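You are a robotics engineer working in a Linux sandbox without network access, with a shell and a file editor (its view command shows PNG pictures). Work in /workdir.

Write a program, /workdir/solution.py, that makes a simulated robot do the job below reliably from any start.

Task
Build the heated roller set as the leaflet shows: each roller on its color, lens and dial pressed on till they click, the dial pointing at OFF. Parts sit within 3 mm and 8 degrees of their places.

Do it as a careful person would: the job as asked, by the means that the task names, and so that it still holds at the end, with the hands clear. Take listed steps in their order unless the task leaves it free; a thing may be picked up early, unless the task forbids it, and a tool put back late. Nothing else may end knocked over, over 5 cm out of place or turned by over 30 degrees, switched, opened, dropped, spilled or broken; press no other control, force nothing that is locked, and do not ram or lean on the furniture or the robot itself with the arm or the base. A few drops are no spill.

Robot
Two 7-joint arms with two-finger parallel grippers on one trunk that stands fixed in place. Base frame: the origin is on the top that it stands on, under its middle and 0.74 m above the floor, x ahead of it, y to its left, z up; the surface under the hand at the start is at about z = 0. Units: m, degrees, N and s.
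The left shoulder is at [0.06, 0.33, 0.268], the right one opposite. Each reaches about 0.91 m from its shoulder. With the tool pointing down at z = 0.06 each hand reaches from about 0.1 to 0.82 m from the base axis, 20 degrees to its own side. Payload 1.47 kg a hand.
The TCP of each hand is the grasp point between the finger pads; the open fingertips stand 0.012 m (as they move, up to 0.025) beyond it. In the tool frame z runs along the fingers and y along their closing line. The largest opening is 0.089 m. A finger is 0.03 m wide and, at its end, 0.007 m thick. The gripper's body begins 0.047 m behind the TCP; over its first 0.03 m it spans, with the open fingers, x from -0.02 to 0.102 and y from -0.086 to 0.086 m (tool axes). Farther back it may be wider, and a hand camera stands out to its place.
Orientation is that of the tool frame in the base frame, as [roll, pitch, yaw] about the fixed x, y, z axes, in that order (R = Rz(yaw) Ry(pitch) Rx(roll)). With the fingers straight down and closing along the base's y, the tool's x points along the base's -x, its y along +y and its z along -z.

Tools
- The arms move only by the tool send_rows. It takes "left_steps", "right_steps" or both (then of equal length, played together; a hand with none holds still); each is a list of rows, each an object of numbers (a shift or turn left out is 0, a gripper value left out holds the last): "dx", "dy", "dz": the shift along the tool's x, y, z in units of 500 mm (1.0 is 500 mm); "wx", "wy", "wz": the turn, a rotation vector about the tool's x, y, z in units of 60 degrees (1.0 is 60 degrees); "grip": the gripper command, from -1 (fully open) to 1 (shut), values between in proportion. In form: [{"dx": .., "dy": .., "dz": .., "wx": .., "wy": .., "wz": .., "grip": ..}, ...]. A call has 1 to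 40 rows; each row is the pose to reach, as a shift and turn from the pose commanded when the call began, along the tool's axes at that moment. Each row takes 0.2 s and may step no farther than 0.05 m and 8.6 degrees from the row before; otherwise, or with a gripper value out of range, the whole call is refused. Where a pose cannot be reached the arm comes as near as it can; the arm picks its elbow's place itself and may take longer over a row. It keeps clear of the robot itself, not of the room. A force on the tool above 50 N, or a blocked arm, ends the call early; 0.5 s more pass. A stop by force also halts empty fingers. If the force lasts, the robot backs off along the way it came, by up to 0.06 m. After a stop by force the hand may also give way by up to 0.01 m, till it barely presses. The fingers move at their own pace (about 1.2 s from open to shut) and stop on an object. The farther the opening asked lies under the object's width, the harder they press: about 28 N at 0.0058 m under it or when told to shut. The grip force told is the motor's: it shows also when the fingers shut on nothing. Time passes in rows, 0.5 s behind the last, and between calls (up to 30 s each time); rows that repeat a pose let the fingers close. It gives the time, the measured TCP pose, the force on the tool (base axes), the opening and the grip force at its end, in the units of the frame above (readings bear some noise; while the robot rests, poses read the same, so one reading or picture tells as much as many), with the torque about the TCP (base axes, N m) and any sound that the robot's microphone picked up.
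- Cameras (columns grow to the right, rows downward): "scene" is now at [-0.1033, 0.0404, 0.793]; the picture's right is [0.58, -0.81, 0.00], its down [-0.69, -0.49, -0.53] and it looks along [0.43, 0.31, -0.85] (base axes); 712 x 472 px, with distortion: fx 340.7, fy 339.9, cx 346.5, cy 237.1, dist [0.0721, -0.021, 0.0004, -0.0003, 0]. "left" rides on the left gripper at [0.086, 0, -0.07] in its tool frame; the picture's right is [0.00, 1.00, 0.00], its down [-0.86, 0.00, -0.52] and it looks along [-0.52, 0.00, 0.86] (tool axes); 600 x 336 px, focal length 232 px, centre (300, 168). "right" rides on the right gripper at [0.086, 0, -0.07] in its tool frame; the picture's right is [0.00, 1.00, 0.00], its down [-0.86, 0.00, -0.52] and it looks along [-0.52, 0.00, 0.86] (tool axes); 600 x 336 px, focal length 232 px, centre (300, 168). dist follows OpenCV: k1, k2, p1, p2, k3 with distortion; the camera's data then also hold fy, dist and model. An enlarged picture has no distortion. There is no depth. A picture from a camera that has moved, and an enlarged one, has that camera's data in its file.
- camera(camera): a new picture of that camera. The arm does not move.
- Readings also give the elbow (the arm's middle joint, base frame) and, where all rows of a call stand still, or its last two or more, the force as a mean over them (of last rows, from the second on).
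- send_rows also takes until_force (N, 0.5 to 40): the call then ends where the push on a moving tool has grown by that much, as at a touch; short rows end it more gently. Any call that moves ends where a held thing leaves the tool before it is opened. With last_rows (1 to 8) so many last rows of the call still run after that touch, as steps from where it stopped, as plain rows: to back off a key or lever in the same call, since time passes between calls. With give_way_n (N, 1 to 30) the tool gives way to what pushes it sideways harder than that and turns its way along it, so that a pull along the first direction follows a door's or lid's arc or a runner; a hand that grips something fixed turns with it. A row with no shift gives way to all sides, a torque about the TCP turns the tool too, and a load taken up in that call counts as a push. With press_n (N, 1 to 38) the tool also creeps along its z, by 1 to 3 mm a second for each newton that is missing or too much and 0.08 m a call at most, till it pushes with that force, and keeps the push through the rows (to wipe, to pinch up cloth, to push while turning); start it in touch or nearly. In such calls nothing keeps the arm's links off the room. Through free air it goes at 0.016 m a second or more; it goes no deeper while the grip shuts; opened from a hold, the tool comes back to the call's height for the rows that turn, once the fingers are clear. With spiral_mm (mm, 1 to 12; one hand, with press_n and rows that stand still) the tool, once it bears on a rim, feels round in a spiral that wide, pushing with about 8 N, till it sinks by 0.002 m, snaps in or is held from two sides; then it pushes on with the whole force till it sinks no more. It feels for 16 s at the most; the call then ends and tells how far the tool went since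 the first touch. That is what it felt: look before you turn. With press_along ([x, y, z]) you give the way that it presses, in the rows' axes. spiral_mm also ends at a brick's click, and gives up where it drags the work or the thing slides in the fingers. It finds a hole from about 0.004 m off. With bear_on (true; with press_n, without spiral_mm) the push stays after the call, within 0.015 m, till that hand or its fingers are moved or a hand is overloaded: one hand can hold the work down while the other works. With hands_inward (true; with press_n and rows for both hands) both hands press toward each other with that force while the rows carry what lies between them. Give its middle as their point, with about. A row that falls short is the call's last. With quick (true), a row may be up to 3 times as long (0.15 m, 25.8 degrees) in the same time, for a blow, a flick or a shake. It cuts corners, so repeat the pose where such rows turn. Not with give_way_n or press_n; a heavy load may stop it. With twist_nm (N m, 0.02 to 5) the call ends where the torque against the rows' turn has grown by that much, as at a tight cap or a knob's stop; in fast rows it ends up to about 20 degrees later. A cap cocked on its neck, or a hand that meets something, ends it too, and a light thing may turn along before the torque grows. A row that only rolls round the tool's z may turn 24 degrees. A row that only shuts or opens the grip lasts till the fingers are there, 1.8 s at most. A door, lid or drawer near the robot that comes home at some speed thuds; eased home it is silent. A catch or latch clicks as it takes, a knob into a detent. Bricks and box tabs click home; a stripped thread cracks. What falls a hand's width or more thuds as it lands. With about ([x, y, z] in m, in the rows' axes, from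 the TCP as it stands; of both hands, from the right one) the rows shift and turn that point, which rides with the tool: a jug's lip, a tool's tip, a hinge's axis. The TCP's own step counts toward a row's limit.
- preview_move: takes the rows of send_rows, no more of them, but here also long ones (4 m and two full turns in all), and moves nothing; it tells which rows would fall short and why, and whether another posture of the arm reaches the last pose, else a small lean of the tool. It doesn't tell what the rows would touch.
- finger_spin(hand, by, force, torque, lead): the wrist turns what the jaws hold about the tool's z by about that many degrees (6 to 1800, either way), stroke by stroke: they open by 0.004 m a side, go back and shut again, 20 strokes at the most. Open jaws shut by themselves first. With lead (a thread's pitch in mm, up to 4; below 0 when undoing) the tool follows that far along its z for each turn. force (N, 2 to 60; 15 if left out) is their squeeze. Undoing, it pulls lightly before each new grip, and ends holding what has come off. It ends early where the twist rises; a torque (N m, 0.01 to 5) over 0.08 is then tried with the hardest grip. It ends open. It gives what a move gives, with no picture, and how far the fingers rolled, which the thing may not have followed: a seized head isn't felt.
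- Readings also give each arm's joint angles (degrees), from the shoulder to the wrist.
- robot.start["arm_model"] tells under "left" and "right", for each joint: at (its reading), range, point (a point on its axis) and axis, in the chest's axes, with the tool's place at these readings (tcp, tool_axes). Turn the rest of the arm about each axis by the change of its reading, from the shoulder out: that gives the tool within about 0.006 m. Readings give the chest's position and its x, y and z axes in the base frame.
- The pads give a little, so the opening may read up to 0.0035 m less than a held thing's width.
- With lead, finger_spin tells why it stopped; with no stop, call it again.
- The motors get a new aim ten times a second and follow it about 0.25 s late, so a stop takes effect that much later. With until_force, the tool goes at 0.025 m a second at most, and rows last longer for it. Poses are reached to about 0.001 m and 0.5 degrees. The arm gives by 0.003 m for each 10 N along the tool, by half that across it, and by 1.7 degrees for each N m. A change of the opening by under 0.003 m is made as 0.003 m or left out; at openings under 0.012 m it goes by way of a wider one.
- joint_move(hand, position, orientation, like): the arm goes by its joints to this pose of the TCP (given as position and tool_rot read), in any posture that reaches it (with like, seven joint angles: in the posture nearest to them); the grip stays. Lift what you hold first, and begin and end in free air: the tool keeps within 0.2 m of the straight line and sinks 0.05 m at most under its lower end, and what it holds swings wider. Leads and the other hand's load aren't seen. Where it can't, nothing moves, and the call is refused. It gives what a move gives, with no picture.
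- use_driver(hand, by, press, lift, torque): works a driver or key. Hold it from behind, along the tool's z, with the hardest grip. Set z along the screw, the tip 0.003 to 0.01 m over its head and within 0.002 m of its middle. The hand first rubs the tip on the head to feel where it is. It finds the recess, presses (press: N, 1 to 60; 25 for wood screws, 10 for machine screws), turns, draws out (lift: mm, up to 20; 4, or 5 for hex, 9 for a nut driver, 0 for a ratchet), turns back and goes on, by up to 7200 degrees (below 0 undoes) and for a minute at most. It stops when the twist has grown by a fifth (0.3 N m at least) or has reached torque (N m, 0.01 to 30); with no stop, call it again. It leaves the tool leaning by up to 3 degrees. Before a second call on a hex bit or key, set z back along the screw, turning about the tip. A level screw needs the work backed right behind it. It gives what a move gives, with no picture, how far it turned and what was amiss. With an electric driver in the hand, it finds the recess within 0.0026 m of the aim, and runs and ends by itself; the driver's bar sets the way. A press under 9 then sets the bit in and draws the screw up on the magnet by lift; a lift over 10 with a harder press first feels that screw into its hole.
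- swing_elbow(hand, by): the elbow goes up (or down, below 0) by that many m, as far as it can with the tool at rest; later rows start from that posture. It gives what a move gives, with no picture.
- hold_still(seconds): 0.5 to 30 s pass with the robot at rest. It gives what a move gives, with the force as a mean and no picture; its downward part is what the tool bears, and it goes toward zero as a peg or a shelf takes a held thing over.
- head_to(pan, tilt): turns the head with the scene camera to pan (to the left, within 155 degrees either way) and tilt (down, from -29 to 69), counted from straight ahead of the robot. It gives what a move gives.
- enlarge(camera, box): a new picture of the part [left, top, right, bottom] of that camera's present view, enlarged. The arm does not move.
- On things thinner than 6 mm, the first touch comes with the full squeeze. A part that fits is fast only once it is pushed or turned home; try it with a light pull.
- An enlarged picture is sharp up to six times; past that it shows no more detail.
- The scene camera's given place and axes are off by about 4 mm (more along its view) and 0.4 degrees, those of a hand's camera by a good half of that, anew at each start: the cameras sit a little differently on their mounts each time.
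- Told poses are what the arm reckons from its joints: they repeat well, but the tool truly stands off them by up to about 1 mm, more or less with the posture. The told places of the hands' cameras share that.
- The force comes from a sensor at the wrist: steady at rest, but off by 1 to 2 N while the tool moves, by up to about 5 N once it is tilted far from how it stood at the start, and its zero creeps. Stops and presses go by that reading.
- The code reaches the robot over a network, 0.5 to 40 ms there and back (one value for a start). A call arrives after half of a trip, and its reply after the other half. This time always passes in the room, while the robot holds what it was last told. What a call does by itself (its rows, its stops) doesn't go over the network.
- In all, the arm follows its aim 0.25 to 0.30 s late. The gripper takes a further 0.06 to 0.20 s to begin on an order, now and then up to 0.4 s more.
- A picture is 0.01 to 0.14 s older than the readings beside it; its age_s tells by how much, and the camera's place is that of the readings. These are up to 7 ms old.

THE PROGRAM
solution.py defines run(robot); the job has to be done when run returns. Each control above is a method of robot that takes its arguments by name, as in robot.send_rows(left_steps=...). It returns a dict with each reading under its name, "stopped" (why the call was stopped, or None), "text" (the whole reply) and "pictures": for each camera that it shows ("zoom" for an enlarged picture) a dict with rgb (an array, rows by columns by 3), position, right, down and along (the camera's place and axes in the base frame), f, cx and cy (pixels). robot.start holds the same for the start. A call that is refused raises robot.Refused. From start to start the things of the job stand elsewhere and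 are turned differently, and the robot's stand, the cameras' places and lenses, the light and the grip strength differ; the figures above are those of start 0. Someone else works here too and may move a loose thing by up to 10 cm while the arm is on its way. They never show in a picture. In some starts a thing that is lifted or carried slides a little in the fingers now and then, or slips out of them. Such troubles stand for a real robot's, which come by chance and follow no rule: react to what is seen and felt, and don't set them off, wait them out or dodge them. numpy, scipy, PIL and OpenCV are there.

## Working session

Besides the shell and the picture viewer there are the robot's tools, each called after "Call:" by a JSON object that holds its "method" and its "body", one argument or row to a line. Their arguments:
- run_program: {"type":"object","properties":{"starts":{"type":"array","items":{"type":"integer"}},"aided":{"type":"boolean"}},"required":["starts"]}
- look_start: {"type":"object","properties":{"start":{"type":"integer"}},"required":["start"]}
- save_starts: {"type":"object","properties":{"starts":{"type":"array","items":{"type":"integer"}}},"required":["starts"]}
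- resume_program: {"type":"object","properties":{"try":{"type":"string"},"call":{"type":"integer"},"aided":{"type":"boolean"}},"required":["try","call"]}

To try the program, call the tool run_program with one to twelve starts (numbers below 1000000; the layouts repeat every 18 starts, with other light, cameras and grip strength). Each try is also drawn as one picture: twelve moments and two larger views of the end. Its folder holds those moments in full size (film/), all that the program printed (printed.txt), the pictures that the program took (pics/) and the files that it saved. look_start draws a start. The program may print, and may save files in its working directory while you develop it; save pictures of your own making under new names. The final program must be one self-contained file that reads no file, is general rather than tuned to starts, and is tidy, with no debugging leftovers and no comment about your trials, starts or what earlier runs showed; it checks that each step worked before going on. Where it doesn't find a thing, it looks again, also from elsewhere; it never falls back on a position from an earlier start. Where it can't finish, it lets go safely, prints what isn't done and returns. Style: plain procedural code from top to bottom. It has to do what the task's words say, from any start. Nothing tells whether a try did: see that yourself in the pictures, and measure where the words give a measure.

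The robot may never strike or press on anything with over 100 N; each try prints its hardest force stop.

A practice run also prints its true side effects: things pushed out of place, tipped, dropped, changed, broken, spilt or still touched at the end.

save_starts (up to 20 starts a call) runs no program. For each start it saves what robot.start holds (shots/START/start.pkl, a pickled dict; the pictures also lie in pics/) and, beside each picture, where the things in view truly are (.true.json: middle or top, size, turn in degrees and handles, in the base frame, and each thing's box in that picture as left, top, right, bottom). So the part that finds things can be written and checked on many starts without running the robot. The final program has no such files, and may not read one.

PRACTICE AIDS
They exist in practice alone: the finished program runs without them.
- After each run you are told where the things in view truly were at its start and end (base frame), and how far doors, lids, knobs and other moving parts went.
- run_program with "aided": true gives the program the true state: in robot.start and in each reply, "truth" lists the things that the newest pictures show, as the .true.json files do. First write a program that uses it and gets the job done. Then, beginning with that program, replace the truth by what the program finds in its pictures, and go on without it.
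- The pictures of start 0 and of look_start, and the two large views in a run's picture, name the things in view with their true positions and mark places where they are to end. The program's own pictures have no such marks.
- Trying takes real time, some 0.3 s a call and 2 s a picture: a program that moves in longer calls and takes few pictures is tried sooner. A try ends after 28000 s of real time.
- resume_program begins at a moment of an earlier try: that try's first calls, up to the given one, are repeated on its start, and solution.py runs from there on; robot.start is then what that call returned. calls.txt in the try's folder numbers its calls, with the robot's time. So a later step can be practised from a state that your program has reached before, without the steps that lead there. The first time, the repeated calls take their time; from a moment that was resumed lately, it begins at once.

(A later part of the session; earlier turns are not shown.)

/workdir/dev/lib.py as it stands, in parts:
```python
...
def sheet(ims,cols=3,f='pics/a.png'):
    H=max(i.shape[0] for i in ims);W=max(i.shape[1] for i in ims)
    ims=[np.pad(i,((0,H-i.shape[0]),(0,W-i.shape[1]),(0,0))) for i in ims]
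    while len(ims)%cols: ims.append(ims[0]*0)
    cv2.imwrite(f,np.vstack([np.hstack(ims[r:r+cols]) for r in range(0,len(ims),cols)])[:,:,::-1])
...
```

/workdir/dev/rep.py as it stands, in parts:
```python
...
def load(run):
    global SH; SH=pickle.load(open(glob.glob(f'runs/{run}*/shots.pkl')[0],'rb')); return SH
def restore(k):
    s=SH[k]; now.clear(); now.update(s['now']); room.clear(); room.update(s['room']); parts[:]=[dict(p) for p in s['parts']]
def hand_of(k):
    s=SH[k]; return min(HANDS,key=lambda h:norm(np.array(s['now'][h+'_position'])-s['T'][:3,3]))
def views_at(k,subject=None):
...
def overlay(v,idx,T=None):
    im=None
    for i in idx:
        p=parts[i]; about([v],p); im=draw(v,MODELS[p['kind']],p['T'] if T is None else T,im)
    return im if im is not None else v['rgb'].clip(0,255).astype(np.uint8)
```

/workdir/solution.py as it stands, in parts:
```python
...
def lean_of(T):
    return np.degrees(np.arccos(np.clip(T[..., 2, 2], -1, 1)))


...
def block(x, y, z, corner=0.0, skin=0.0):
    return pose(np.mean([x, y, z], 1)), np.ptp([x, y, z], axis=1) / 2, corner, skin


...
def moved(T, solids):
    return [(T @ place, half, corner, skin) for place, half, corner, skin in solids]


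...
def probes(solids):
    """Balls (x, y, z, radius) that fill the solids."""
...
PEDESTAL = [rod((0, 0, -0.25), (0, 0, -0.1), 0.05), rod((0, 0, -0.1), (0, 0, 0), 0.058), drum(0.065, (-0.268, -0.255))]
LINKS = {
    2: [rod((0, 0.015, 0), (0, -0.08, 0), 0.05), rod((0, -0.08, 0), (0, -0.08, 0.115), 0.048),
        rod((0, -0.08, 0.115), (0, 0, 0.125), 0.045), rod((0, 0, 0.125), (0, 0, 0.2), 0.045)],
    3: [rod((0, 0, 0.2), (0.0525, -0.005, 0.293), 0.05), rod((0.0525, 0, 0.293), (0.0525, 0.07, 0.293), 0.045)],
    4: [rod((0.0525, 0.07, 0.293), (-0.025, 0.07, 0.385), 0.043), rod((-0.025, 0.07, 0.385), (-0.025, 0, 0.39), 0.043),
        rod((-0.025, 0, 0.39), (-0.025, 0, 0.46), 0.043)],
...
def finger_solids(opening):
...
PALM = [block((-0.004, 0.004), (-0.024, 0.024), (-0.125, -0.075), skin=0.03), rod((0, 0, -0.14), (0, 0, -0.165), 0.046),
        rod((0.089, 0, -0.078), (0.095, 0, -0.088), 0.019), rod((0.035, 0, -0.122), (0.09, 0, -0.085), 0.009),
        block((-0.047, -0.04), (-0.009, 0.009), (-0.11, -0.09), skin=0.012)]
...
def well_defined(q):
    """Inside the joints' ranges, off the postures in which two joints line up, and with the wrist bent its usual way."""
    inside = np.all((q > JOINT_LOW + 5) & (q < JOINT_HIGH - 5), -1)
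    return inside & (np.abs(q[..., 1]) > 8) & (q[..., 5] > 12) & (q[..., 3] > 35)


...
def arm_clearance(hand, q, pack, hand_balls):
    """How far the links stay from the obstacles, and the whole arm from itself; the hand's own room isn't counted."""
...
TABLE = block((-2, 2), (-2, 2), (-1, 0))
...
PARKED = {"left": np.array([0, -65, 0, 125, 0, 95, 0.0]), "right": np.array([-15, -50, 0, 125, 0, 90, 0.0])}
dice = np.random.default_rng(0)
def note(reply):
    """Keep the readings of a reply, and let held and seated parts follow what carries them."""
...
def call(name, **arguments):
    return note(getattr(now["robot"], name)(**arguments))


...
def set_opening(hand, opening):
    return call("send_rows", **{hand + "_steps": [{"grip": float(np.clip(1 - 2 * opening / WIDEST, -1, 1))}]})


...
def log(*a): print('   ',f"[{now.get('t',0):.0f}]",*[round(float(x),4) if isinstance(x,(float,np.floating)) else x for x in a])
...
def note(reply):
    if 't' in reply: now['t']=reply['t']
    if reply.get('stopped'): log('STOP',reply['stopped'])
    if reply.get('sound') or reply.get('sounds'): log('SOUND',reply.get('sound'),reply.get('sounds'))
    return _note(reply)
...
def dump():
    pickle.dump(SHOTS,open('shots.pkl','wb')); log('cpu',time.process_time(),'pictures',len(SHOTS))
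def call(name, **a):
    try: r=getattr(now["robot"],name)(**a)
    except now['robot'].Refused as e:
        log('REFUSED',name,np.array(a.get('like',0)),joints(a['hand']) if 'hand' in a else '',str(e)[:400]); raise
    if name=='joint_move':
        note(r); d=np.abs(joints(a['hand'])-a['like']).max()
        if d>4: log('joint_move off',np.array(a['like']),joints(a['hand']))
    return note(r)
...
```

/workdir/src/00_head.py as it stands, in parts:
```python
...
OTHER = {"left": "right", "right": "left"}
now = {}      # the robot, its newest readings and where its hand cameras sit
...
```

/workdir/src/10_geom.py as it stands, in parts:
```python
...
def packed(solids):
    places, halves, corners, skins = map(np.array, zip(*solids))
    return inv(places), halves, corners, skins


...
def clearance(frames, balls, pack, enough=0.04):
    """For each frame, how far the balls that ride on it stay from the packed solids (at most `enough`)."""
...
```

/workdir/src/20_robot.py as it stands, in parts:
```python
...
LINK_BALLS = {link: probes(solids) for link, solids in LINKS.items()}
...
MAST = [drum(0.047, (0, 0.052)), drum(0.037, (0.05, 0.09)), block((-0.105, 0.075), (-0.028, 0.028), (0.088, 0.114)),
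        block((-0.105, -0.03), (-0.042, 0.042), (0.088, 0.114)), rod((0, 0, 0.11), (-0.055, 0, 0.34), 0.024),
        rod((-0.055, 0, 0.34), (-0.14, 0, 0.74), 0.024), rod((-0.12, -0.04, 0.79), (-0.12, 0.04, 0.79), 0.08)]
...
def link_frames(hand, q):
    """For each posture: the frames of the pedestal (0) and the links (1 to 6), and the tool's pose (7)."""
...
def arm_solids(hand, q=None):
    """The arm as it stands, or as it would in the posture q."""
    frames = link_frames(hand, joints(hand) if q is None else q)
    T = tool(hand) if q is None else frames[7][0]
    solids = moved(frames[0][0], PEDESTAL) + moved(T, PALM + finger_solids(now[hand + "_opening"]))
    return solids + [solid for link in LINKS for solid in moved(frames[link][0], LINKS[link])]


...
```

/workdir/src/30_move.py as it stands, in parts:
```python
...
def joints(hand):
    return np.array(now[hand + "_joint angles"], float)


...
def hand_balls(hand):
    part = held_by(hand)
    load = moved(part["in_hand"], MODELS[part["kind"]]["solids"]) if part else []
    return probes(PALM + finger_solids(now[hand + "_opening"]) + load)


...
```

```bash
cd /workdir && grep -vE "^(left|right|chest|head)[_ ]" runs/023_start2/printed.txt | cut -c1-260 | awk '/plan dial/{p=1} p' | head -70; echo; grep -E "lowered|check|REFUSED|off" runs/023_start2/printed.txt | cut -c1-120 | head -24
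```

```text
    [384] plan dial left seat 193 [132.   9. -44. 126.  -1.  60. -27.] [   3.52   -3.52   29.6  -159.83   66.2    21.04]
    [389] joint_move off [131.72   9.14 -43.78 126.43  -0.61  60.34 -27.  ] [126.2   8.5 -38.2 126.4  -1.6  60.5 -26.4]
    [390] seen dial [-0.02  0.43 -0.4  -0.04 -0.04  0.82]
    [391] seen dial [-0.09  0.74 -0.06 -0.03 -0.03  1.24]
    [395] closed 0.028 0.028 [0.4, -0.2, 0.5]
    [401] held dial [-0.94  0.93 -0.51  0.12  0.05  0.23] 0.6866
    [401] heater [ 0.06  0.46  0.11  0.    0.01 -0.01] 0.6599
    [405] held dial [ 0.73 -0.71  0.63 -0.18 -0.03 -0.25] 0.7701
    [405] heater [-0.06 -0.44  0.27  0.04 -0.    0.01] 0.7171
    [410] STOP stopped in row 4 (left hand): the force on the tool changed by as much as was asked; the commanded pose now lies on the row's line, as far along as the tool got
    [410] lowered 0.0014 [0.4, -0.2, 1.2] [0.01, 0.09, 0.0]
    [412] press 15 -0.0 t: 412.3
heard: snap
    [414] press 25 -0.0016 t: 414.4
    [417] press 36 -0.0016 t: 416.6
    [421] heater [ 3.06  1.81  0.05  0.09 -0.07  0.37] 0.6183
    [421] check [ 0.13  0.18 -0.38 -0.   -0.02 -0.75] 0.7233 [0.95]
    [425] plan lens left hand over 22 [ 70.  16.   7. 116.  -3.  48. -93.] [-17.97  -0.    -9.7    0.    90.     0.  ]
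    [429] seen lens [ 0.05 -0.41 -0.19 -2.59  0.   -0.  ]
    [431] seen lens [ 0.37 -0.1  -0.55 -2.68  0.03 -0.  ]
    [435] closed 0.008 0.008 [0.2, 0.2, 2.7]
    [438] held lens [ 1.94 -0.12  3.16  0.03 -0.66 -0.01] 0.7105
    [438] meeting 91.7276 100.1901 [ 75.  18.  19. 127. -69. 110. -75.] [ 11. -22.   4. 131.  46.  84. -51.] [300.     0.   240.    44.27   9.81  23.69]
    [438] REFUSED joint_move [ 74.12  12.01  20.35 111.81 -30.78  67.48 -78.45] [ 69.3  16.4   8.1 116.1  -3.1  47.5 -89.7] it found no way there; nothing moved
    [438] REFUSED joint_move [ 73.8   18.43  24.74 110.42 -58.25 103.49 -59.91] [ 69.3  16.4   8.1 116.1  -3.1  47.5 -89.7] it found no way there; nothing moved
    [447] offered [-2.2   0.23 -1.68 -0.17  0.06 -0.02] 0.7273
    [447] seen lens [-1.91  0.36 -1.75 -0.   -0.05  0.  ]
    [448] offered [-0.11 -0.11 -0.08 -0.32  1.16 -0.  ] 0.8
    [448] seen lens [-2.02  0.26 -1.83 -0.33  1.11 -0.  ]
    [452] closed 0.014 0.014 [-0.4, 0.4, -0.3]
    [462] joint_move off [  0. -65.   0. 125.   0.  95. -74.] [ -43.6  -39.2   10.1  104.5 -159.7  -92.6   76.4]
    [466] held lens [-2.52 -1.36 -3.94 -2.    3.51 -0.01] 0.4
    [466] heater [ 0.23 -0.36 -0.16  0.01  0.    0.13] 0.6468
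    [469] held lens [-2.71 -1.66 -3.84 -2.82  4.87 -0.02] 0.5
    [469] heater [ 0.    0.28  0.12  0.03 -0.01 -0.07] 0.7939
    [474] STOP stopped in row 4 (right hand): the force on the tool changed by as much as was asked; the commanded pose now lies on the row's line, as far along as the tool got
    [474] lowered 0.0001 [0.3, -0.4, 1.2] [-0.03, 0.04, 0.03]
    [476] press 15 -0.0001 t: 476.4
    [478] press 25 -0.006 t: 478.5
    [481] press 36 -0.006 t: 480.7
    [486] heater [-4.47  0.85 -0.31  0.03 -0.06 -0.27] 0.7702
    [486] check [ 1.13  2.49 -0.02 -0.   -0.01  0.1 ] 0.3019 [0.38]
    [486] plan pin tub right seat 94 [  2.   8.  69. 130. -11.  47. -87.] [  0.     0.    42.49 180.     0.     0.  ]
    [496] seen pin tub [-0.58  0.21 -0.05 -0.01 -0.01  0.  ]
    [498] seen pin tub [-0.21  0.28 -0.1  -0.01 -0.02  0.  ]
    [502] closed 0.0325 0.033 [-0.2, -0.2, 0.3]
    [508] held pin tub [-0.57  0.05 -0.05  0.02 -0.15  0.  ] 0.7273
    [508] heater [ 0.12  0.28 -0.02 -0.    0.01 -0.  ] 0.5569
    [510] held pin tub [ 0.26  0.    0.35 -0.03  0.12  0.  ] 0.7701
    [510] heater [-0.04  0.13  0.22 -0.01  0.04  0.02] 0.6811
    [516] STOP stopped in row 6 (right hand): the force on the tool changed by as much as was asked; the commanded pose now lies on the row's line, as far along as the tool got
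    [516] lowered -0.0 [-0.4, -0.4, 0.9] [0.0, -0.04, 0.03]
    [520] heater [ 0.41 -0.05 -0.08 -0.    0.01  0.09] 0.5036
    [520] check [-0.97  0.87 -0.07  0.01 -0.   -0.1 ] 0.6739 [0.91]
    [520] plan cover left seat 138 [ -9. -20.  -6. 142.  -3.  58.  81.] [  0.     0.   107.96 180.     0.     0.  ]
    [528] seen cover [ 1.1  -0.59 -0.02 -0.01 -0.02  0.13]
    [530] seen cover [ 0.86 -0.37 -0.34  0.01 -0.02 -0.16]
    [534] closed 0.014 0.0136 [-0.3, -0.2, 1.5]
    [540] held cover [-0.84 -0.08 -2.2  -0.05  0.05  0.16] 0.7594
    [540] heater [-0.4  -0.15 -0.03 -0.02 -0.   -0.18] 0.4311
    [543] held cover [ 0.25  0.14 -0.01  0.03 -0.12 -0.03] 0.697
    [545] held cover [-0.31 -0.25 -0.35 -0.13  0.06 -0.01] 0.8358
    [550] lowered -0.0021 [0.3, 0.0, 0.2] [0.24, 0.2, -0.02]
    [554] heater [-0.05  0.47  0.07 -0.01 -0.02 -0.04] 0.5079
    [554] check [-0.58  0.62  0.01  0.    0.02 -0.06] 0.66 [0.94]
    [554] cpu 46.5701 pictures 116

    [75] lowered 0.0001 [0.1, -0.4, 0.5] [-0.09, -0.08, -0.01]
    [79] check [ 0.32  0.61  0.11 -0.16  0.11  0.08] 0.9319 [0.92]
    [104] lowered 0.0004 [-0.3, 0.1, 1.0] [-0.01, -0.03, 0.01]
    [108] check [-0.23  0.38 -0.05  0.    0.02 -0.13] 0.5914 [0.94]
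    [134] lowered 0.0001 [-0.2, 0.4, 0.8] [-0.04, 0.02, 0.0]
    [137] check [-0.71  0.52 -0.02  0.01  0.01  0.15] 0.5745 [0.94]
    [164] lowered 0.0005 [-0.4, 0.0, 0.6] [0.0, -0.01, 0.0]
    [168] check [-0.6   0.66  0.01  0.    0.01 -0.14] 0.5699 [0.93]
    [192] lowered 0.0008 [0.0, -0.1, 1.2] [-0.09, 0.07, 0.0]
    [196] check [-1.06  0.08  0.03 -0.   -0.   -0.26] 0.5195 [0.93]
    [222] lowered 0.0004 [-0.1, 0.1, 0.7] [-0.05, -0.04, 0.0]
    [226] check [-0.59 -0.43  0.03 -0.01  0.01  0.  ] 0.5422 [0.94]
    [254] lowered 0.0005 [-0.3, 0.1, 0.6] [-0.01, -0.02, 0.0]
    [258] check [-0.1   0.34  0.03 -0.01 -0.   -0.15] 0.5588 [0.88]
    [284] lowered 0.0005 [-0.4, -0.8, 0.7] [-0.02, 0.05, -0.01]
    [288] check [-0.82  0.37  0.01  0.01 -0.    0.04] 0.5946 [0.94]
    [291] joint_move off [ 96.65  10.37 -57.11 123.11  11.08  51.74 -57.  ] [ 93.    9.4 -53.1 123.2   9.4  51.4 -55.6]
    [316] lowered 0.0005 [-0.1, -0.3, 0.8] [-0.01, 0.06, 0.0]
    [319] check [-1.07  0.15  0.03  0.01 -0.01  0.08] 0.6081 [0.94]
    [346] lowered 0.0004 [0.1, 0.1, 1.0] [-0.03, 0.05, -0.02]
    [349] check [-1.   -0.11  0.02 -0.02 -0.   -0.06] 0.5625 [0.87]
    [378] lowered 0.0005 [0.0, -0.3, 0.7] [0.03, 0.04, -0.02]
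    [381] check [-0.27 -0.25  0.01 -0.01  0.    0.02] 0.5882 [0.93]
    [389] joint_move off [131.72   9.14 -43.78 126.43  -0.61  60.34 -27.  ] [126.2   8.5 -38.2 126.4  -1.6  60.5 -26.4]
```

View /workdir/runs/023_start2/film.png

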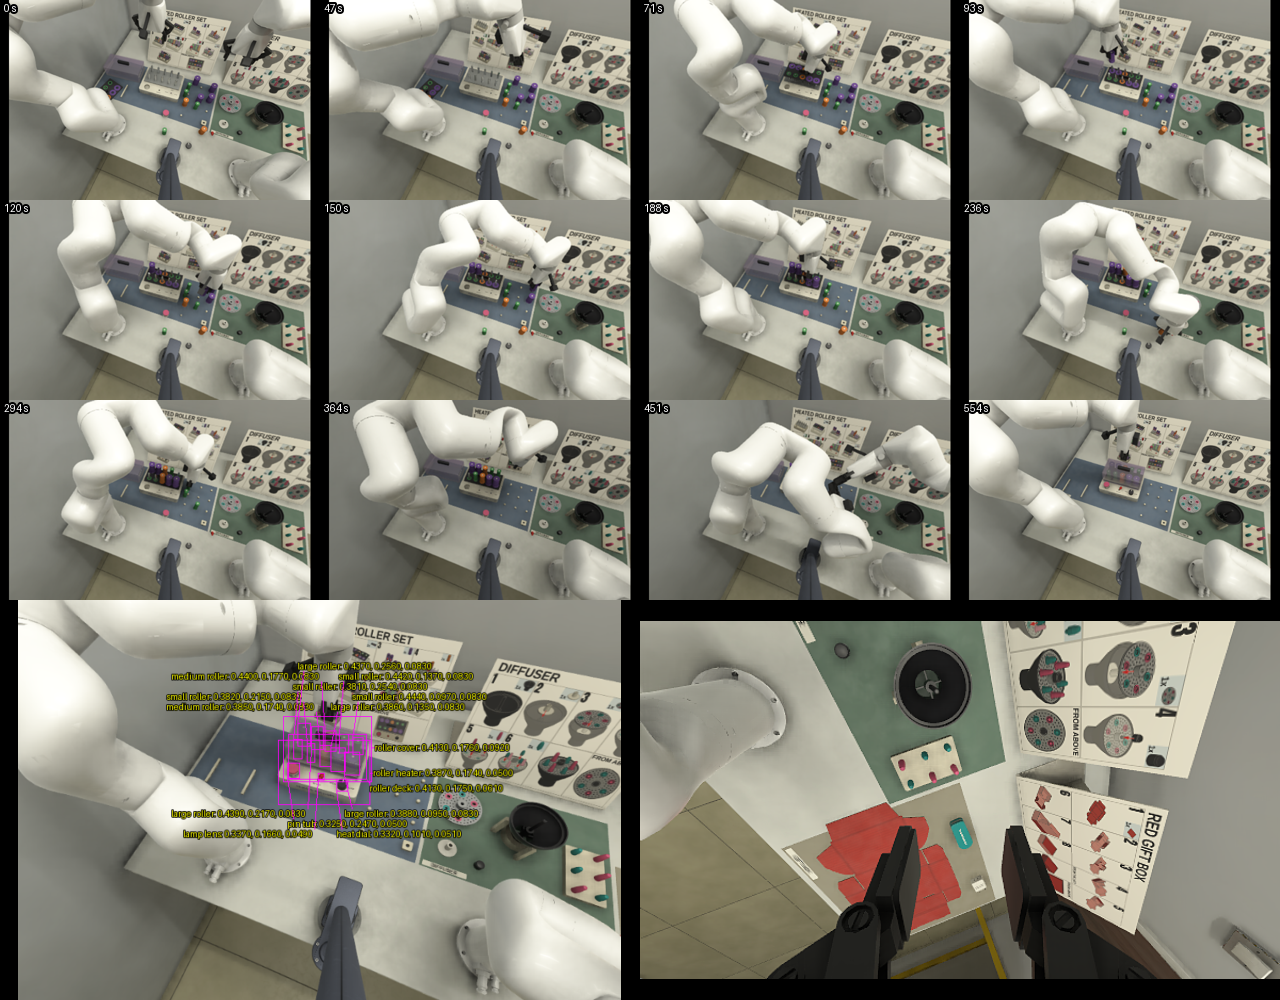

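```bash
cd /workdir && cat > /tmp/a.py <<'EOF'
exec(open('dev/rep.py').read())
load('023'); ks=[k for k,s in enumerate(SH) if 423<s['now'].get('t',0)<490 and s['shot']['f']<240]
ims=[]
for k in ks:
    v=views_at(k); print(k,now['t'],hand_of(k),joints('left'),joints('right'))
    ims.append(overlay(v[-1],[13]))
sheet(ims,2)
def rep(hand,a,b):
    q=np.linspace(a,b,12); F=link_frames(hand,q)
    for name,S in (('mast',MAST),('other',arm_solids(OTHER[hand]))):
        print(name,[(k,(1000*clearance(F[k],LINK_BALLS[k] if k<7 else hand_balls(hand),packed(S),0.3).min()).round()) for k in range(2,8)])
    p=F[7][:,:3,3]; print(p[[0,-1]],p[:,2].min())
restore(ks[3]); rep('left',[ 69.3,16.4,8.1,116.1,-3.1,47.5,-89.7],[74.12,12.01,20.35,111.81,-30.78,67.48,-78.45]); rep('left',[ 69.3,16.4,8.1,116.1,-3.1,47.5,-89.7],[73.8,18.43,24.74,110.42,-58.25,103.49,-59.91])
EOF
python /tmp/a.py; awk '$2>450 && $2<467' runs/023_start2/calls.txt
```

```text
87 424.9 left [  57.5   21.4    7.7  101.9   15.    65.6 -122.2] [-13.7 -49.9  -0.6 125.   -0.6  90.  -89.3]
89 429.1 left [ 71.   16.5   6.3 115.8  -2.3  47.8 -93.2] [-13.7 -50.   -0.6 125.   -0.6  90.  -89.3]
91 430.8 left [ 71.   23.4   6.1 117.7  -3.7  39.3 -89.8] [-13.7 -49.9  -0.5 125.   -0.6  90.  -89.3]
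93 437.6 left [ 69.3  16.4   8.1 116.1  -3.1  47.5 -89.7] [-13.7 -49.9  -0.5 125.   -0.6  90.  -89.3]
95 446.6 right [ 74.3  18.7  20.2 126.6 -68.8 110.9 -75. ] [ 10.7 -22.    4.4 131.   46.1  83.8 -51.3]
97 448.3 right [ 74.3  18.7  20.2 126.6 -68.8 110.9 -75. ] [ 13.9 -21.2   9.5 137.5  50.9  74.5 -51.8]
99 466.2 right [ -43.6  -39.1   10.2  104.5 -159.7  -92.6   76.4] [  56.8   21.7    5.5  100.7   -2.3   57.5 -104.6]
100 468.7 right [ -43.6  -39.1   10.2  104.5 -159.7  -92.6   76.4] [  54.4   27.9    6.9  103.3    0.6   50.1 -107.6]
102 485.5 right [ -43.6  -39.1   10.2  104.5 -159.7  -92.6   76.4] [  49.    25.6   11.2   98.7    4.8   58.9 -110.8]
mast [(2, np.float64(206.0)), (3, np.float64(199.0)), (4, np.float64(85.0)), (5, np.float64(69.0)), (6, np.float64(88.0)), (7, np.float64(111.0))]
other [(2, np.float64(300.0)), (3, np.float64(300.0)), (4, np.float64(211.0)), (5, np.float64(134.0)), (6, np.float64(62.0)), (7, np.float64(43.0))]
[[ 0.176 -0.171  0.115]
 [ 0.121 -0.158  0.183]] 0.11457747710579935
mast [(2, np.float64(206.0)), (3, np.float64(179.0)), (4, np.float64(67.0)), (5, np.float64(54.0)), (6, np.float64(81.0)), (7, np.float64(70.0))]
other [(2, np.float64(300.0)), (3, np.float64(300.0)), (4, np.float64(189.0)), (5, np.float64(99.0)), (6, np.float64(50.0)), (7, np.float64(66.0))]
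[[ 0.176 -0.171  0.115]
 [ 0.226 -0.08   0.241]] 0.11059568249106577
398 451.0 s send_rows
399 452.4 s send_rows
400 453.5 s send_rows
401 454.6 s send_rows
402 455.9 s send_rows
403 457.0 s send_rows
404 462.1 s joint_move
405 463.1 s hold_still
406 465.2 s joint_move
407 466.2 s hold_still
408 466.2 s camera
```

View /workdir/pics/a.png

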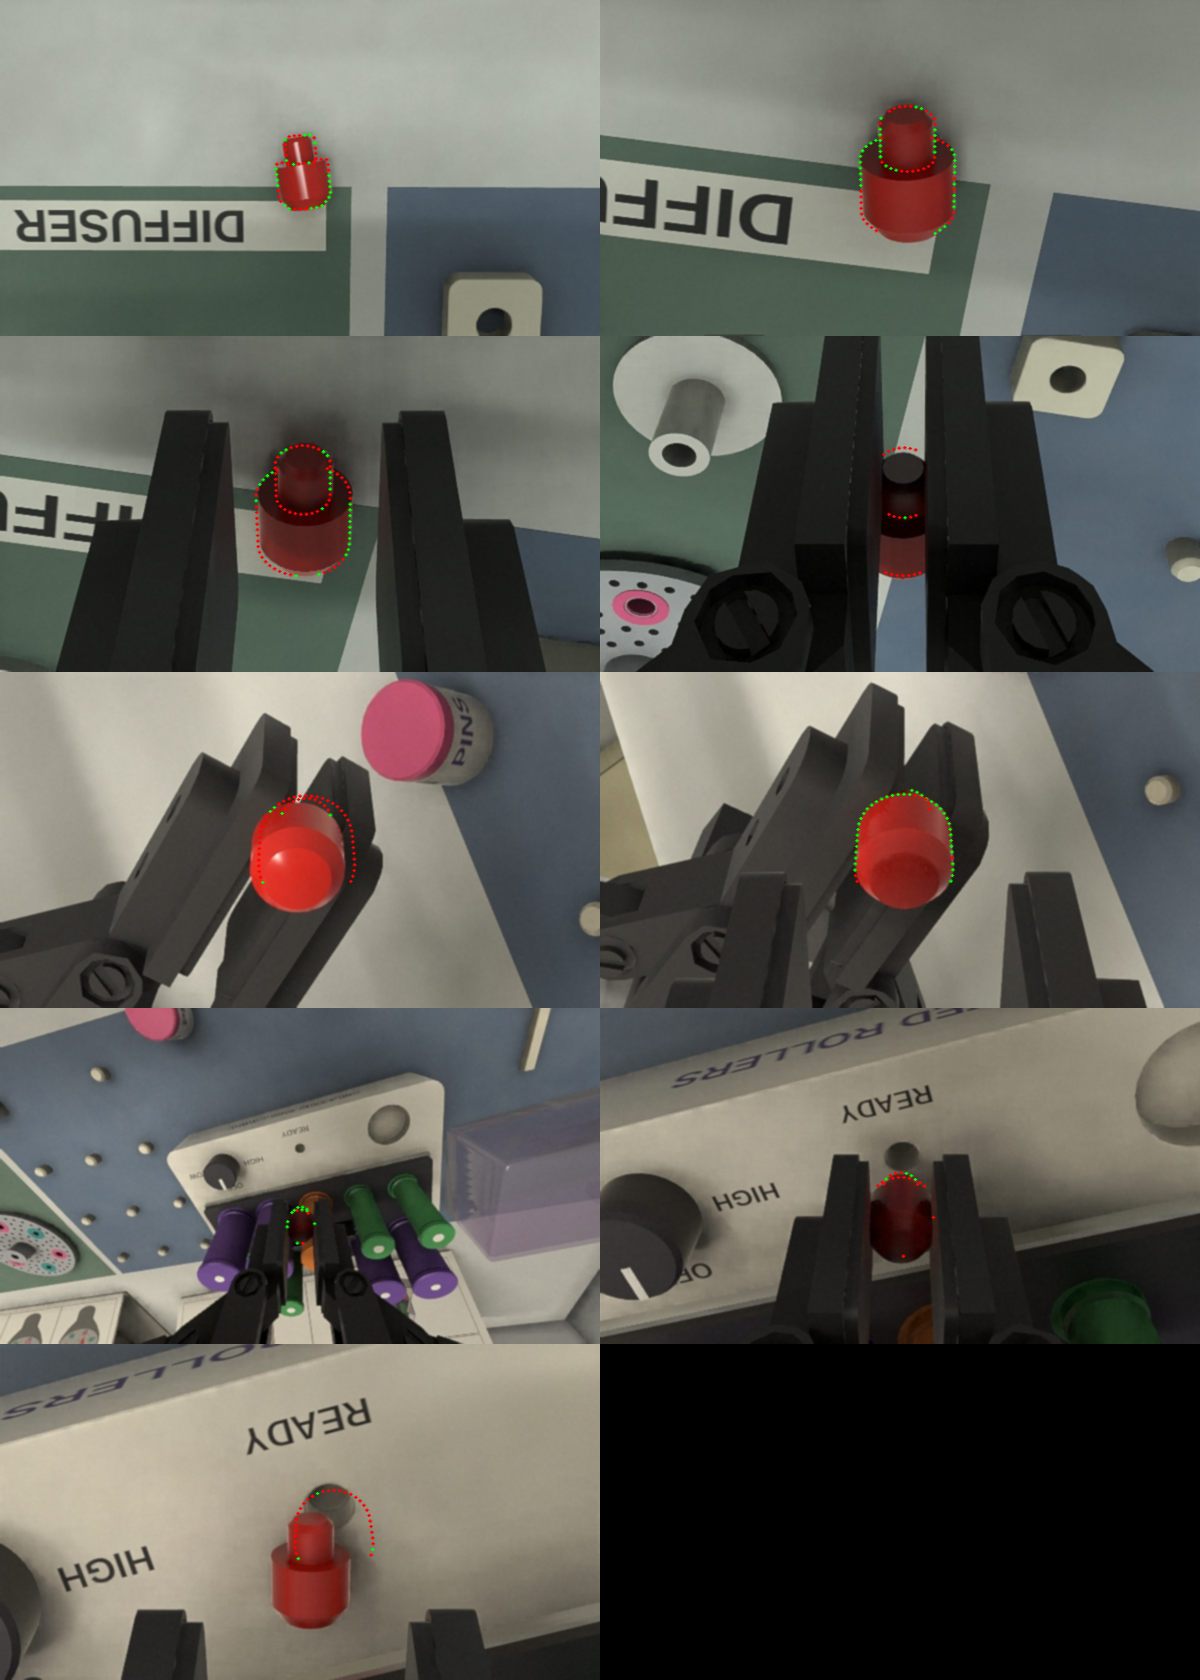

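```bash
cd /workdir && cat > dev/e_jm.py <<'EOF'
import pickle,time
LOG=[]
def jm(hand,q,tag):
    q=np.array(q,float); T=link_frames(hand,q)[7][0]
    angles = Rotation.from_matrix(T[:3, :3]).as_euler("xyz", degrees=True)
    a=joints(hand); o=joints(OTHER[hand])
    try:
        r=call("joint_move", hand=hand, position=T[:3, 3].tolist(), orientation=angles.tolist(), like=q.tolist())
        LOG.append((hand,a,q,joints(hand),r['stopped'],o)); return True
    except now['robot'].Refused as e:
        LOG.append((hand,a,q,None,str(e),o)); return False
def walk(n,hand,use_mast=True):
    me=arm_solids(OTHER[hand])+MAST*use_mast
    pack=packed(MAST+[block((-2, 2), (0.55, 2), (-1, 2)), block((-1, 1), (-1, 1), (0, 0.11)), block((0.5, 1), (-1, 1), (0, 0.27)), block((0.7, 2), (-1, 1), (0, 2))]+me); me=packed(me)
    balls=probes(PALM+finger_solids(0.03))
    def free(q): return np.minimum(arm_clearance(hand, q, pack, balls), clearance(link_frames(hand, q)[7], balls, pack))>0.015
    def near(q):
        F=link_frames(hand,q); return np.min([clearance(F[k],LINK_BALLS[k] if k<7 else balls,me,0.2) for k in range(3,8)],0)
    k=0; tries=0
    while k<n and tries<100000:
        tries+=1
        a=joints(hand); b=a+dice.normal(size=7)*dice.choice((10,20,35))*np.array([1,.6,1,.6,1.2,1.2,1.5])
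        if not well_defined(b) or b[5]<25: continue
        T=link_frames(hand,b)[7][0]
        if 180-lean_of(T)>70 or T[2,3]>0.45: continue
        share=np.linspace(0,1,14)[:,None]; q=a+share*(b-a); p=link_frames(hand,q)[7][:,:3,3]
        if not (norm(p - p[0] - share * (p[-1] - p[0]), axis=1).max() < 0.15 and p[:, 2].min() > min(p[0, 2], p[-1, 2]) - 0.03): continue
        c=near(q)
        if c.min()>0.11 and dice.uniform()<0.97: continue
        if c[-1]<c.min()+0.005 and dice.uniform()<0.6: continue
        if not free(q[2:]).all(): continue
        jm(hand,b,''); k+=1
        if np.abs(joints(hand)-b).max()>30 and LOG[-1][3] is not None: jm(hand,a,'back')
def run(robot):
    now['robot']=robot; note(robot.start)
    set_opening('left',0.03); set_opening('right',0.03)
    jm('right',PARKED['right'],'')
    walk(130,'left')
    jm('left',[30,-20,0,120,0,80,0],''); jm('right',[45,-15,0,125,20,70,-50],'')
    walk(130,'left',False)
    pickle.dump(LOG,open('log.pkl','wb')); print(len(LOG),sum(l[3] is None for l in LOG))
EOF
cat src/00* src/10* src/15* src/20* src/30* dev/e_jm.py > solution.py
cat > dev/t37.py <<'EOF'
exec(open('dev/lib.py').read())
np.set_printoptions(precision=0,suppress=True,linewidth=200)
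now['left_opening']=now['right_opening']=0.03
balls=probes(PALM+finger_solids(0.03)); R=[]
for run in sys.argv[1:]:
  for hand,a,b,c,st,o in pickle.load(open(glob.glob(f'runs/{run}*/log.pkl')[0],'rb')):
    q=np.linspace(a,b,25); F=link_frames(hand,q)
    res='REF' if c is None else 'OFF' if np.abs(c-b).max()>20 else 'ok'
    oth=OTHER[hand]; G=link_frames(oth,o)
    groups={'mast':MAST,'ped':moved(G[0][0],PEDESTAL),'hand':moved(G[7][0],PALM+finger_solids(0.03)),**{f'L{k}':moved(G[k][0],LINKS[k]) for k in LINKS}}
    C={(k,g):1000*clearance(F[k],LINK_BALLS[k] if k<7 else balls,packed(S),0.2) for k in range(3,8) for g,S in groups.items()}
    own=1000*arm_clearance(hand,q,packed([TABLE]),balls)
    R.append(dict(res=res,a=a,b=b,c=c,C=C,own=own,st=st,o=o,hand=hand))
pickle.dump(R,open('/tmp/R.pkl','wb'))
for r in R:
    allc=np.min(list(r['C'].values()),0); key=min(r['C'],key=lambda k:r['C'][k].min()); r['m']=allc.min(); r['line']=f"{r['res']} {key} min {allc.min():.0f} ends {allc[0]:.0f} {allc[-1]:.0f} own {r['own'].min():.0f}"
for r in sorted(R,key=lambda r:r['m']):
    if r['res']!='ok': print(r['line'],r['a'],r['b'])
print(sum(r['res']=='ok' for r in R))
EOF
```

```text
(no output)
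```

Call:
{"method": "run_program", "body": {
  "starts": [2]
}}

```text
start 2: the program ran to its end; ended at 363 s after 265 calls; force stops 0; side effects: none; picture: runs/024_start2/film.png
truly, at the start (base frame, m): roller heater middle [0.385, 0.173, 0.05], turned -87.0 degrees; roller deck middle [0.203, 0.467, 0.018], turned -14.0 degrees; large roller middle [0.381, -0.116, 0.031], turned -90.0 degrees; large roller middle [0.453, -0.116, 0.031], turned -90.0 degrees; medium roller middle [0.185, -0.115, 0.031], turned 12.0 degrees; small roller middle [0.415, 0.018, 0.031], turned 159.0 degrees; small roller middle [0.309, -0.054, 0.031], turned -90.0 degrees; small roller middle [0.365, 0.023, 0.031], turned -2.0 degrees; small roller middle [0.112, 0.064, 0.031], turned -101.0 degrees; medium roller middle [0.309, 0.009, 0.031], turned -90.0 degrees; large roller middle [0.472, -0.014, 0.031], turned -87.0 degrees; large roller middle [0.358, -0.06, 0.031], turned -101.0 degrees; pin tub middle [0.212, 0.09, 0.018], turned 66.0 degrees; roller cover middle [0.404, 0.426, 0.05], turned -85.0 degrees; heat dial middle [0.093, -0.071, 0.009], turned -70.0 degrees; lamp lens middle [0.196, -0.169, 0.007], turned -170.0 degrees
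truly, at the end (base frame, m): roller heater middle [0.385, 0.173, 0.05], turned -87.0 degrees; roller deck middle [0.203, 0.467, 0.018], turned -14.0 degrees; large roller middle [0.381, -0.116, 0.031], turned -90.0 degrees; large roller middle [0.453, -0.116, 0.031], turned -90.0 degrees; medium roller middle [0.185, -0.115, 0.031], turned 12.0 degrees; small roller middle [0.415, 0.018, 0.031], turned 159.0 degrees; small roller middle [0.309, -0.054, 0.031], turned -90.0 degrees; small roller middle [0.365, 0.023, 0.031], turned -2.0 degrees; small roller middle [0.112, 0.064, 0.031], turned -101.0 degrees; medium roller middle [0.309, 0.009, 0.031], turned -90.0 degrees; large roller middle [0.472, -0.014, 0.031], turned -87.0 degrees; large roller middle [0.358, -0.06, 0.031], turned -101.0 degrees; pin tub middle [0.212, 0.09, 0.018], turned 66.0 degrees; roller cover middle [0.404, 0.426, 0.05], turned -85.0 degrees; heat dial middle [0.093, -0.071, 0.009], turned -70.0 degrees; lamp lens middle [0.196, -0.169, 0.007], turned -170.0 degrees
263 7
```

```bash
cd /workdir && python dev/t37.py 024 | cut -c1-150 | awk 'NR<12 || NR%3==0' | head -60
```

```text
REF (6, 'mast') min 25 ends 25 36 own 17 [ 34. -76.  67. 162.  16.  82.  75.] [ 28. -74.  67. 158.   8.  98.  67.]
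REF (4, 'mast') min 25 ends 126 25 own 35 [107.  38. -95. 116.  78. 110. 103.] [138.  45. -91. 105.  71.  98. 148.]
REF (6, 'hand') min 33 ends 58 40 own 35 [ 58.  37.   6.  55.  49. 132. 132.] [ 63.  41.  23.  51.  46. 125. 148.]
REF (6, 'hand') min 36 ends 200 36 own 35 [ 31.  34.   7.  60.  44. 142. 156.] [ 55.  43.  16.  55.  29. 106. 135.]
REF (7, 'L2') min 40 ends 115 40 own 35 [ 58.  19.  14.  91.   7. 110.  46.] [66. 17. 21. 87. 21. 96. 56.]
REF (6, 'hand') min 47 ends 199 54 own 35 [ 62.  31. -17.  71. -13. 114.  53.] [ 82.  39.  -8.  66.   3. 106.  67.]
REF (3, 'mast') min 80 ends 116 80 own 35 [  85.   70. -106.  135.   20.  126.  126.] [  89.   69. -139.  141.   19.  147.   62.]
OFF (3, 'mast') min 89 ends 113 89 own 35 [  80.   80. -129.  133.   10.  108.  160.] [  82.   86. -132.  123.   29.   81.  154.]
255
```

```bash
cd /workdir && cat > dev/t38.py <<'EOF'
import pickle,numpy as np
np.set_printoptions(precision=0,suppress=True,linewidth=200)
R=pickle.load(open('/tmp/R.pkl','rb'))
keys=R[0]['C'].keys()
for k in keys:
    ok=sorted((r['C'][k].min(),r['C'][k][0],r['C'][k][-1]) for r in R if r['res']=='ok')
    okend=sorted(r['C'][k][-1] for r in R if r['res']=='ok')
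    if ok[0][0]<100: print(k,'ok min',np.array(ok[:4]).round().tolist(),'ends',np.array(okend[:3]))
for r in R:
    if r['res']!='ok': print(r['res'],r['st'],[(k,round(v.min())) for k,v in r['C'].items() if v.min()<110],r['c'])
EOF
python dev/t38.py
```

```text
(3, 'mast') ok min [[19.0, 19.0, 30.0], [23.0, 176.0, 23.0], [25.0, 25.0, 96.0], [39.0, 110.0, 39.0]] ends [23. 30. 39.]
(4, 'mast') ok min [[38.0, 38.0, 75.0], [39.0, 75.0, 39.0], [41.0, 122.0, 41.0], [42.0, 42.0, 63.0]] ends [39. 41. 52.]
(5, 'mast') ok min [[37.0, 46.0, 38.0], [39.0, 39.0, 53.0], [46.0, 85.0, 46.0], [56.0, 56.0, 106.0]] ends [38. 46. 53.]
(5, 'hand') ok min [[25.0, 25.0, 67.0], [26.0, 42.0, 26.0], [43.0, 122.0, 43.0], [67.0, 67.0, 155.0]] ends [26. 43. 67.]
(5, 'L5') ok min [[41.0, 76.0, 41.0], [44.0, 44.0, 90.0], [57.0, 115.0, 107.0], [67.0, 75.0, 69.0]] ends [41. 69. 75.]
(5, 'L6') ok min [[84.0, 126.0, 84.0], [87.0, 87.0, 128.0], [92.0, 92.0, 117.0], [93.0, 155.0, 107.0]] ends [ 84.  94. 107.]
(6, 'mast') ok min [[22.0, 22.0, 34.0], [23.0, 88.0, 23.0], [24.0, 101.0, 24.0], [25.0, 25.0, 200.0]] ends [23. 24. 26.]
(6, 'ped') ok min [[88.0, 190.0, 88.0], [89.0, 89.0, 200.0], [99.0, 136.0, 100.0], [100.0, 100.0, 200.0]] ends [ 88. 100. 115.]
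(6, 'hand') ok min [[21.0, 48.0, 33.0], [24.0, 66.0, 24.0], [24.0, 24.0, 117.0], [25.0, 25.0, 52.0]] ends [24. 26. 33.]
(6, 'L2') ok min [[85.0, 85.0, 190.0], [87.0, 129.0, 87.0], [87.0, 190.0, 87.0], [88.0, 88.0, 200.0]] ends [87. 87. 91.]
(6, 'L3') ok min [[91.0, 91.0, 200.0], [93.0, 127.0, 93.0], [110.0, 200.0, 110.0], [110.0, 110.0, 200.0]] ends [ 93. 110. 122.]
(6, 'L4') ok min [[53.0, 53.0, 195.0], [56.0, 84.0, 56.0], [60.0, 105.0, 60.0], [62.0, 62.0, 127.0]] ends [56. 60. 79.]
(6, 'L5') ok min [[24.0, 28.0, 34.0], [27.0, 51.0, 27.0], [29.0, 29.0, 95.0], [29.0, 114.0, 29.0]] ends [27. 29. 34.]
(6, 'L6') ok min [[50.0, 51.0, 51.0], [51.0, 51.0, 200.0], [51.0, 200.0, 51.0], [55.0, 185.0, 59.0]] ends [51. 51. 59.]
(7, 'mast') ok min [[15.0, 42.0, 15.0], [16.0, 16.0, 39.0], [30.0, 30.0, 200.0], [31.0, 167.0, 31.0]] ends [15. 31. 36.]
(7, 'ped') ok min [[72.0, 200.0, 72.0], [74.0, 74.0, 200.0], [83.0, 129.0, 99.0], [94.0, 200.0, 94.0]] ends [72. 94. 98.]
(7, 'hand') ok min [[13.0, 13.0, 88.0], [13.0, 200.0, 13.0], [15.0, 15.0, 78.0], [15.0, 28.0, 16.0]] ends [13. 16. 19.]
(7, 'L2') ok min [[54.0, 200.0, 54.0], [54.0, 54.0, 79.0], [71.0, 200.0, 71.0], [72.0, 72.0, 200.0]] ends [54. 71. 79.]
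(7, 'L3') ok min [[31.0, 200.0, 31.0], [32.0, 32.0, 41.0], [41.0, 41.0, 200.0], [88.0, 93.0, 90.0]] ends [31. 41. 90.]
(7, 'L4') ok min [[32.0, 200.0, 32.0], [32.0, 32.0, 43.0], [43.0, 43.0, 200.0], [61.0, 61.0, 140.0]] ends [32. 43. 62.]
(7, 'L5') ok min [[41.0, 200.0, 41.0], [42.0, 42.0, 160.0], [50.0, 50.0, 88.0], [51.0, 53.0, 51.0]] ends [41. 51. 53.]
(7, 'L6') ok min [[63.0, 135.0, 67.0], [66.0, 66.0, 200.0], [70.0, 70.0, 127.0], [71.0, 87.0, 71.0]] ends [67. 71. 83.]
REF it found no way there; nothing moved [((6, 'L2'), 102), ((6, 'L4'), 92), ((6, 'L5'), 70), ((7, 'mast'), 97), ((7, 'ped'), 57), ((7, 'L2'), 40), ((7, 'L3'), 66), ((7, 'L4'), 96)] None
REF it found no way there; nothing moved [((5, 'hand'), 95), ((6, 'ped'), 77), ((6, 'hand'), 47), ((6, 'L2'), 77), ((7, 'ped'), 57), ((7, 'L2'), 54)] None
REF it found no way there; nothing moved [((5, 'hand'), 90), ((6, 'hand'), 33), ((6, 'L4'), 106), ((6, 'L5'), 56), ((6, 'L6'), 70), ((7, 'ped'), 92), ((7, 'hand'), 92), ((7, 'L2'), 67), ((7, 'L3'), 62), ((7, 'L4'), 64), ((7, 'L5'), 78)] None
REF it found no way there; nothing moved [((6, 'hand'), 36), ((7, 'ped'), 60), ((7, 'hand'), 70), ((7, 'L2'), 54)] None
OFF None [((3, 'mast'), 89), ((4, 'mast'), 91)] [  98.   68. -128.  124.    9.   74.  172.]
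REF it found no way there; nothing moved [((3, 'mast'), 80), ((4, 'mast'), 82)] None
REF it found no way there; nothing moved [((3, 'mast'), 74), ((4, 'mast'), 25), ((5, 'mast'), 67), ((7, 'ped'), 66), ((7, 'L2'), 67)] None
REF it found no way there; nothing moved [((5, 'mast'), 84), ((6, 'mast'), 25), ((7, 'mast'), 73)] None
```

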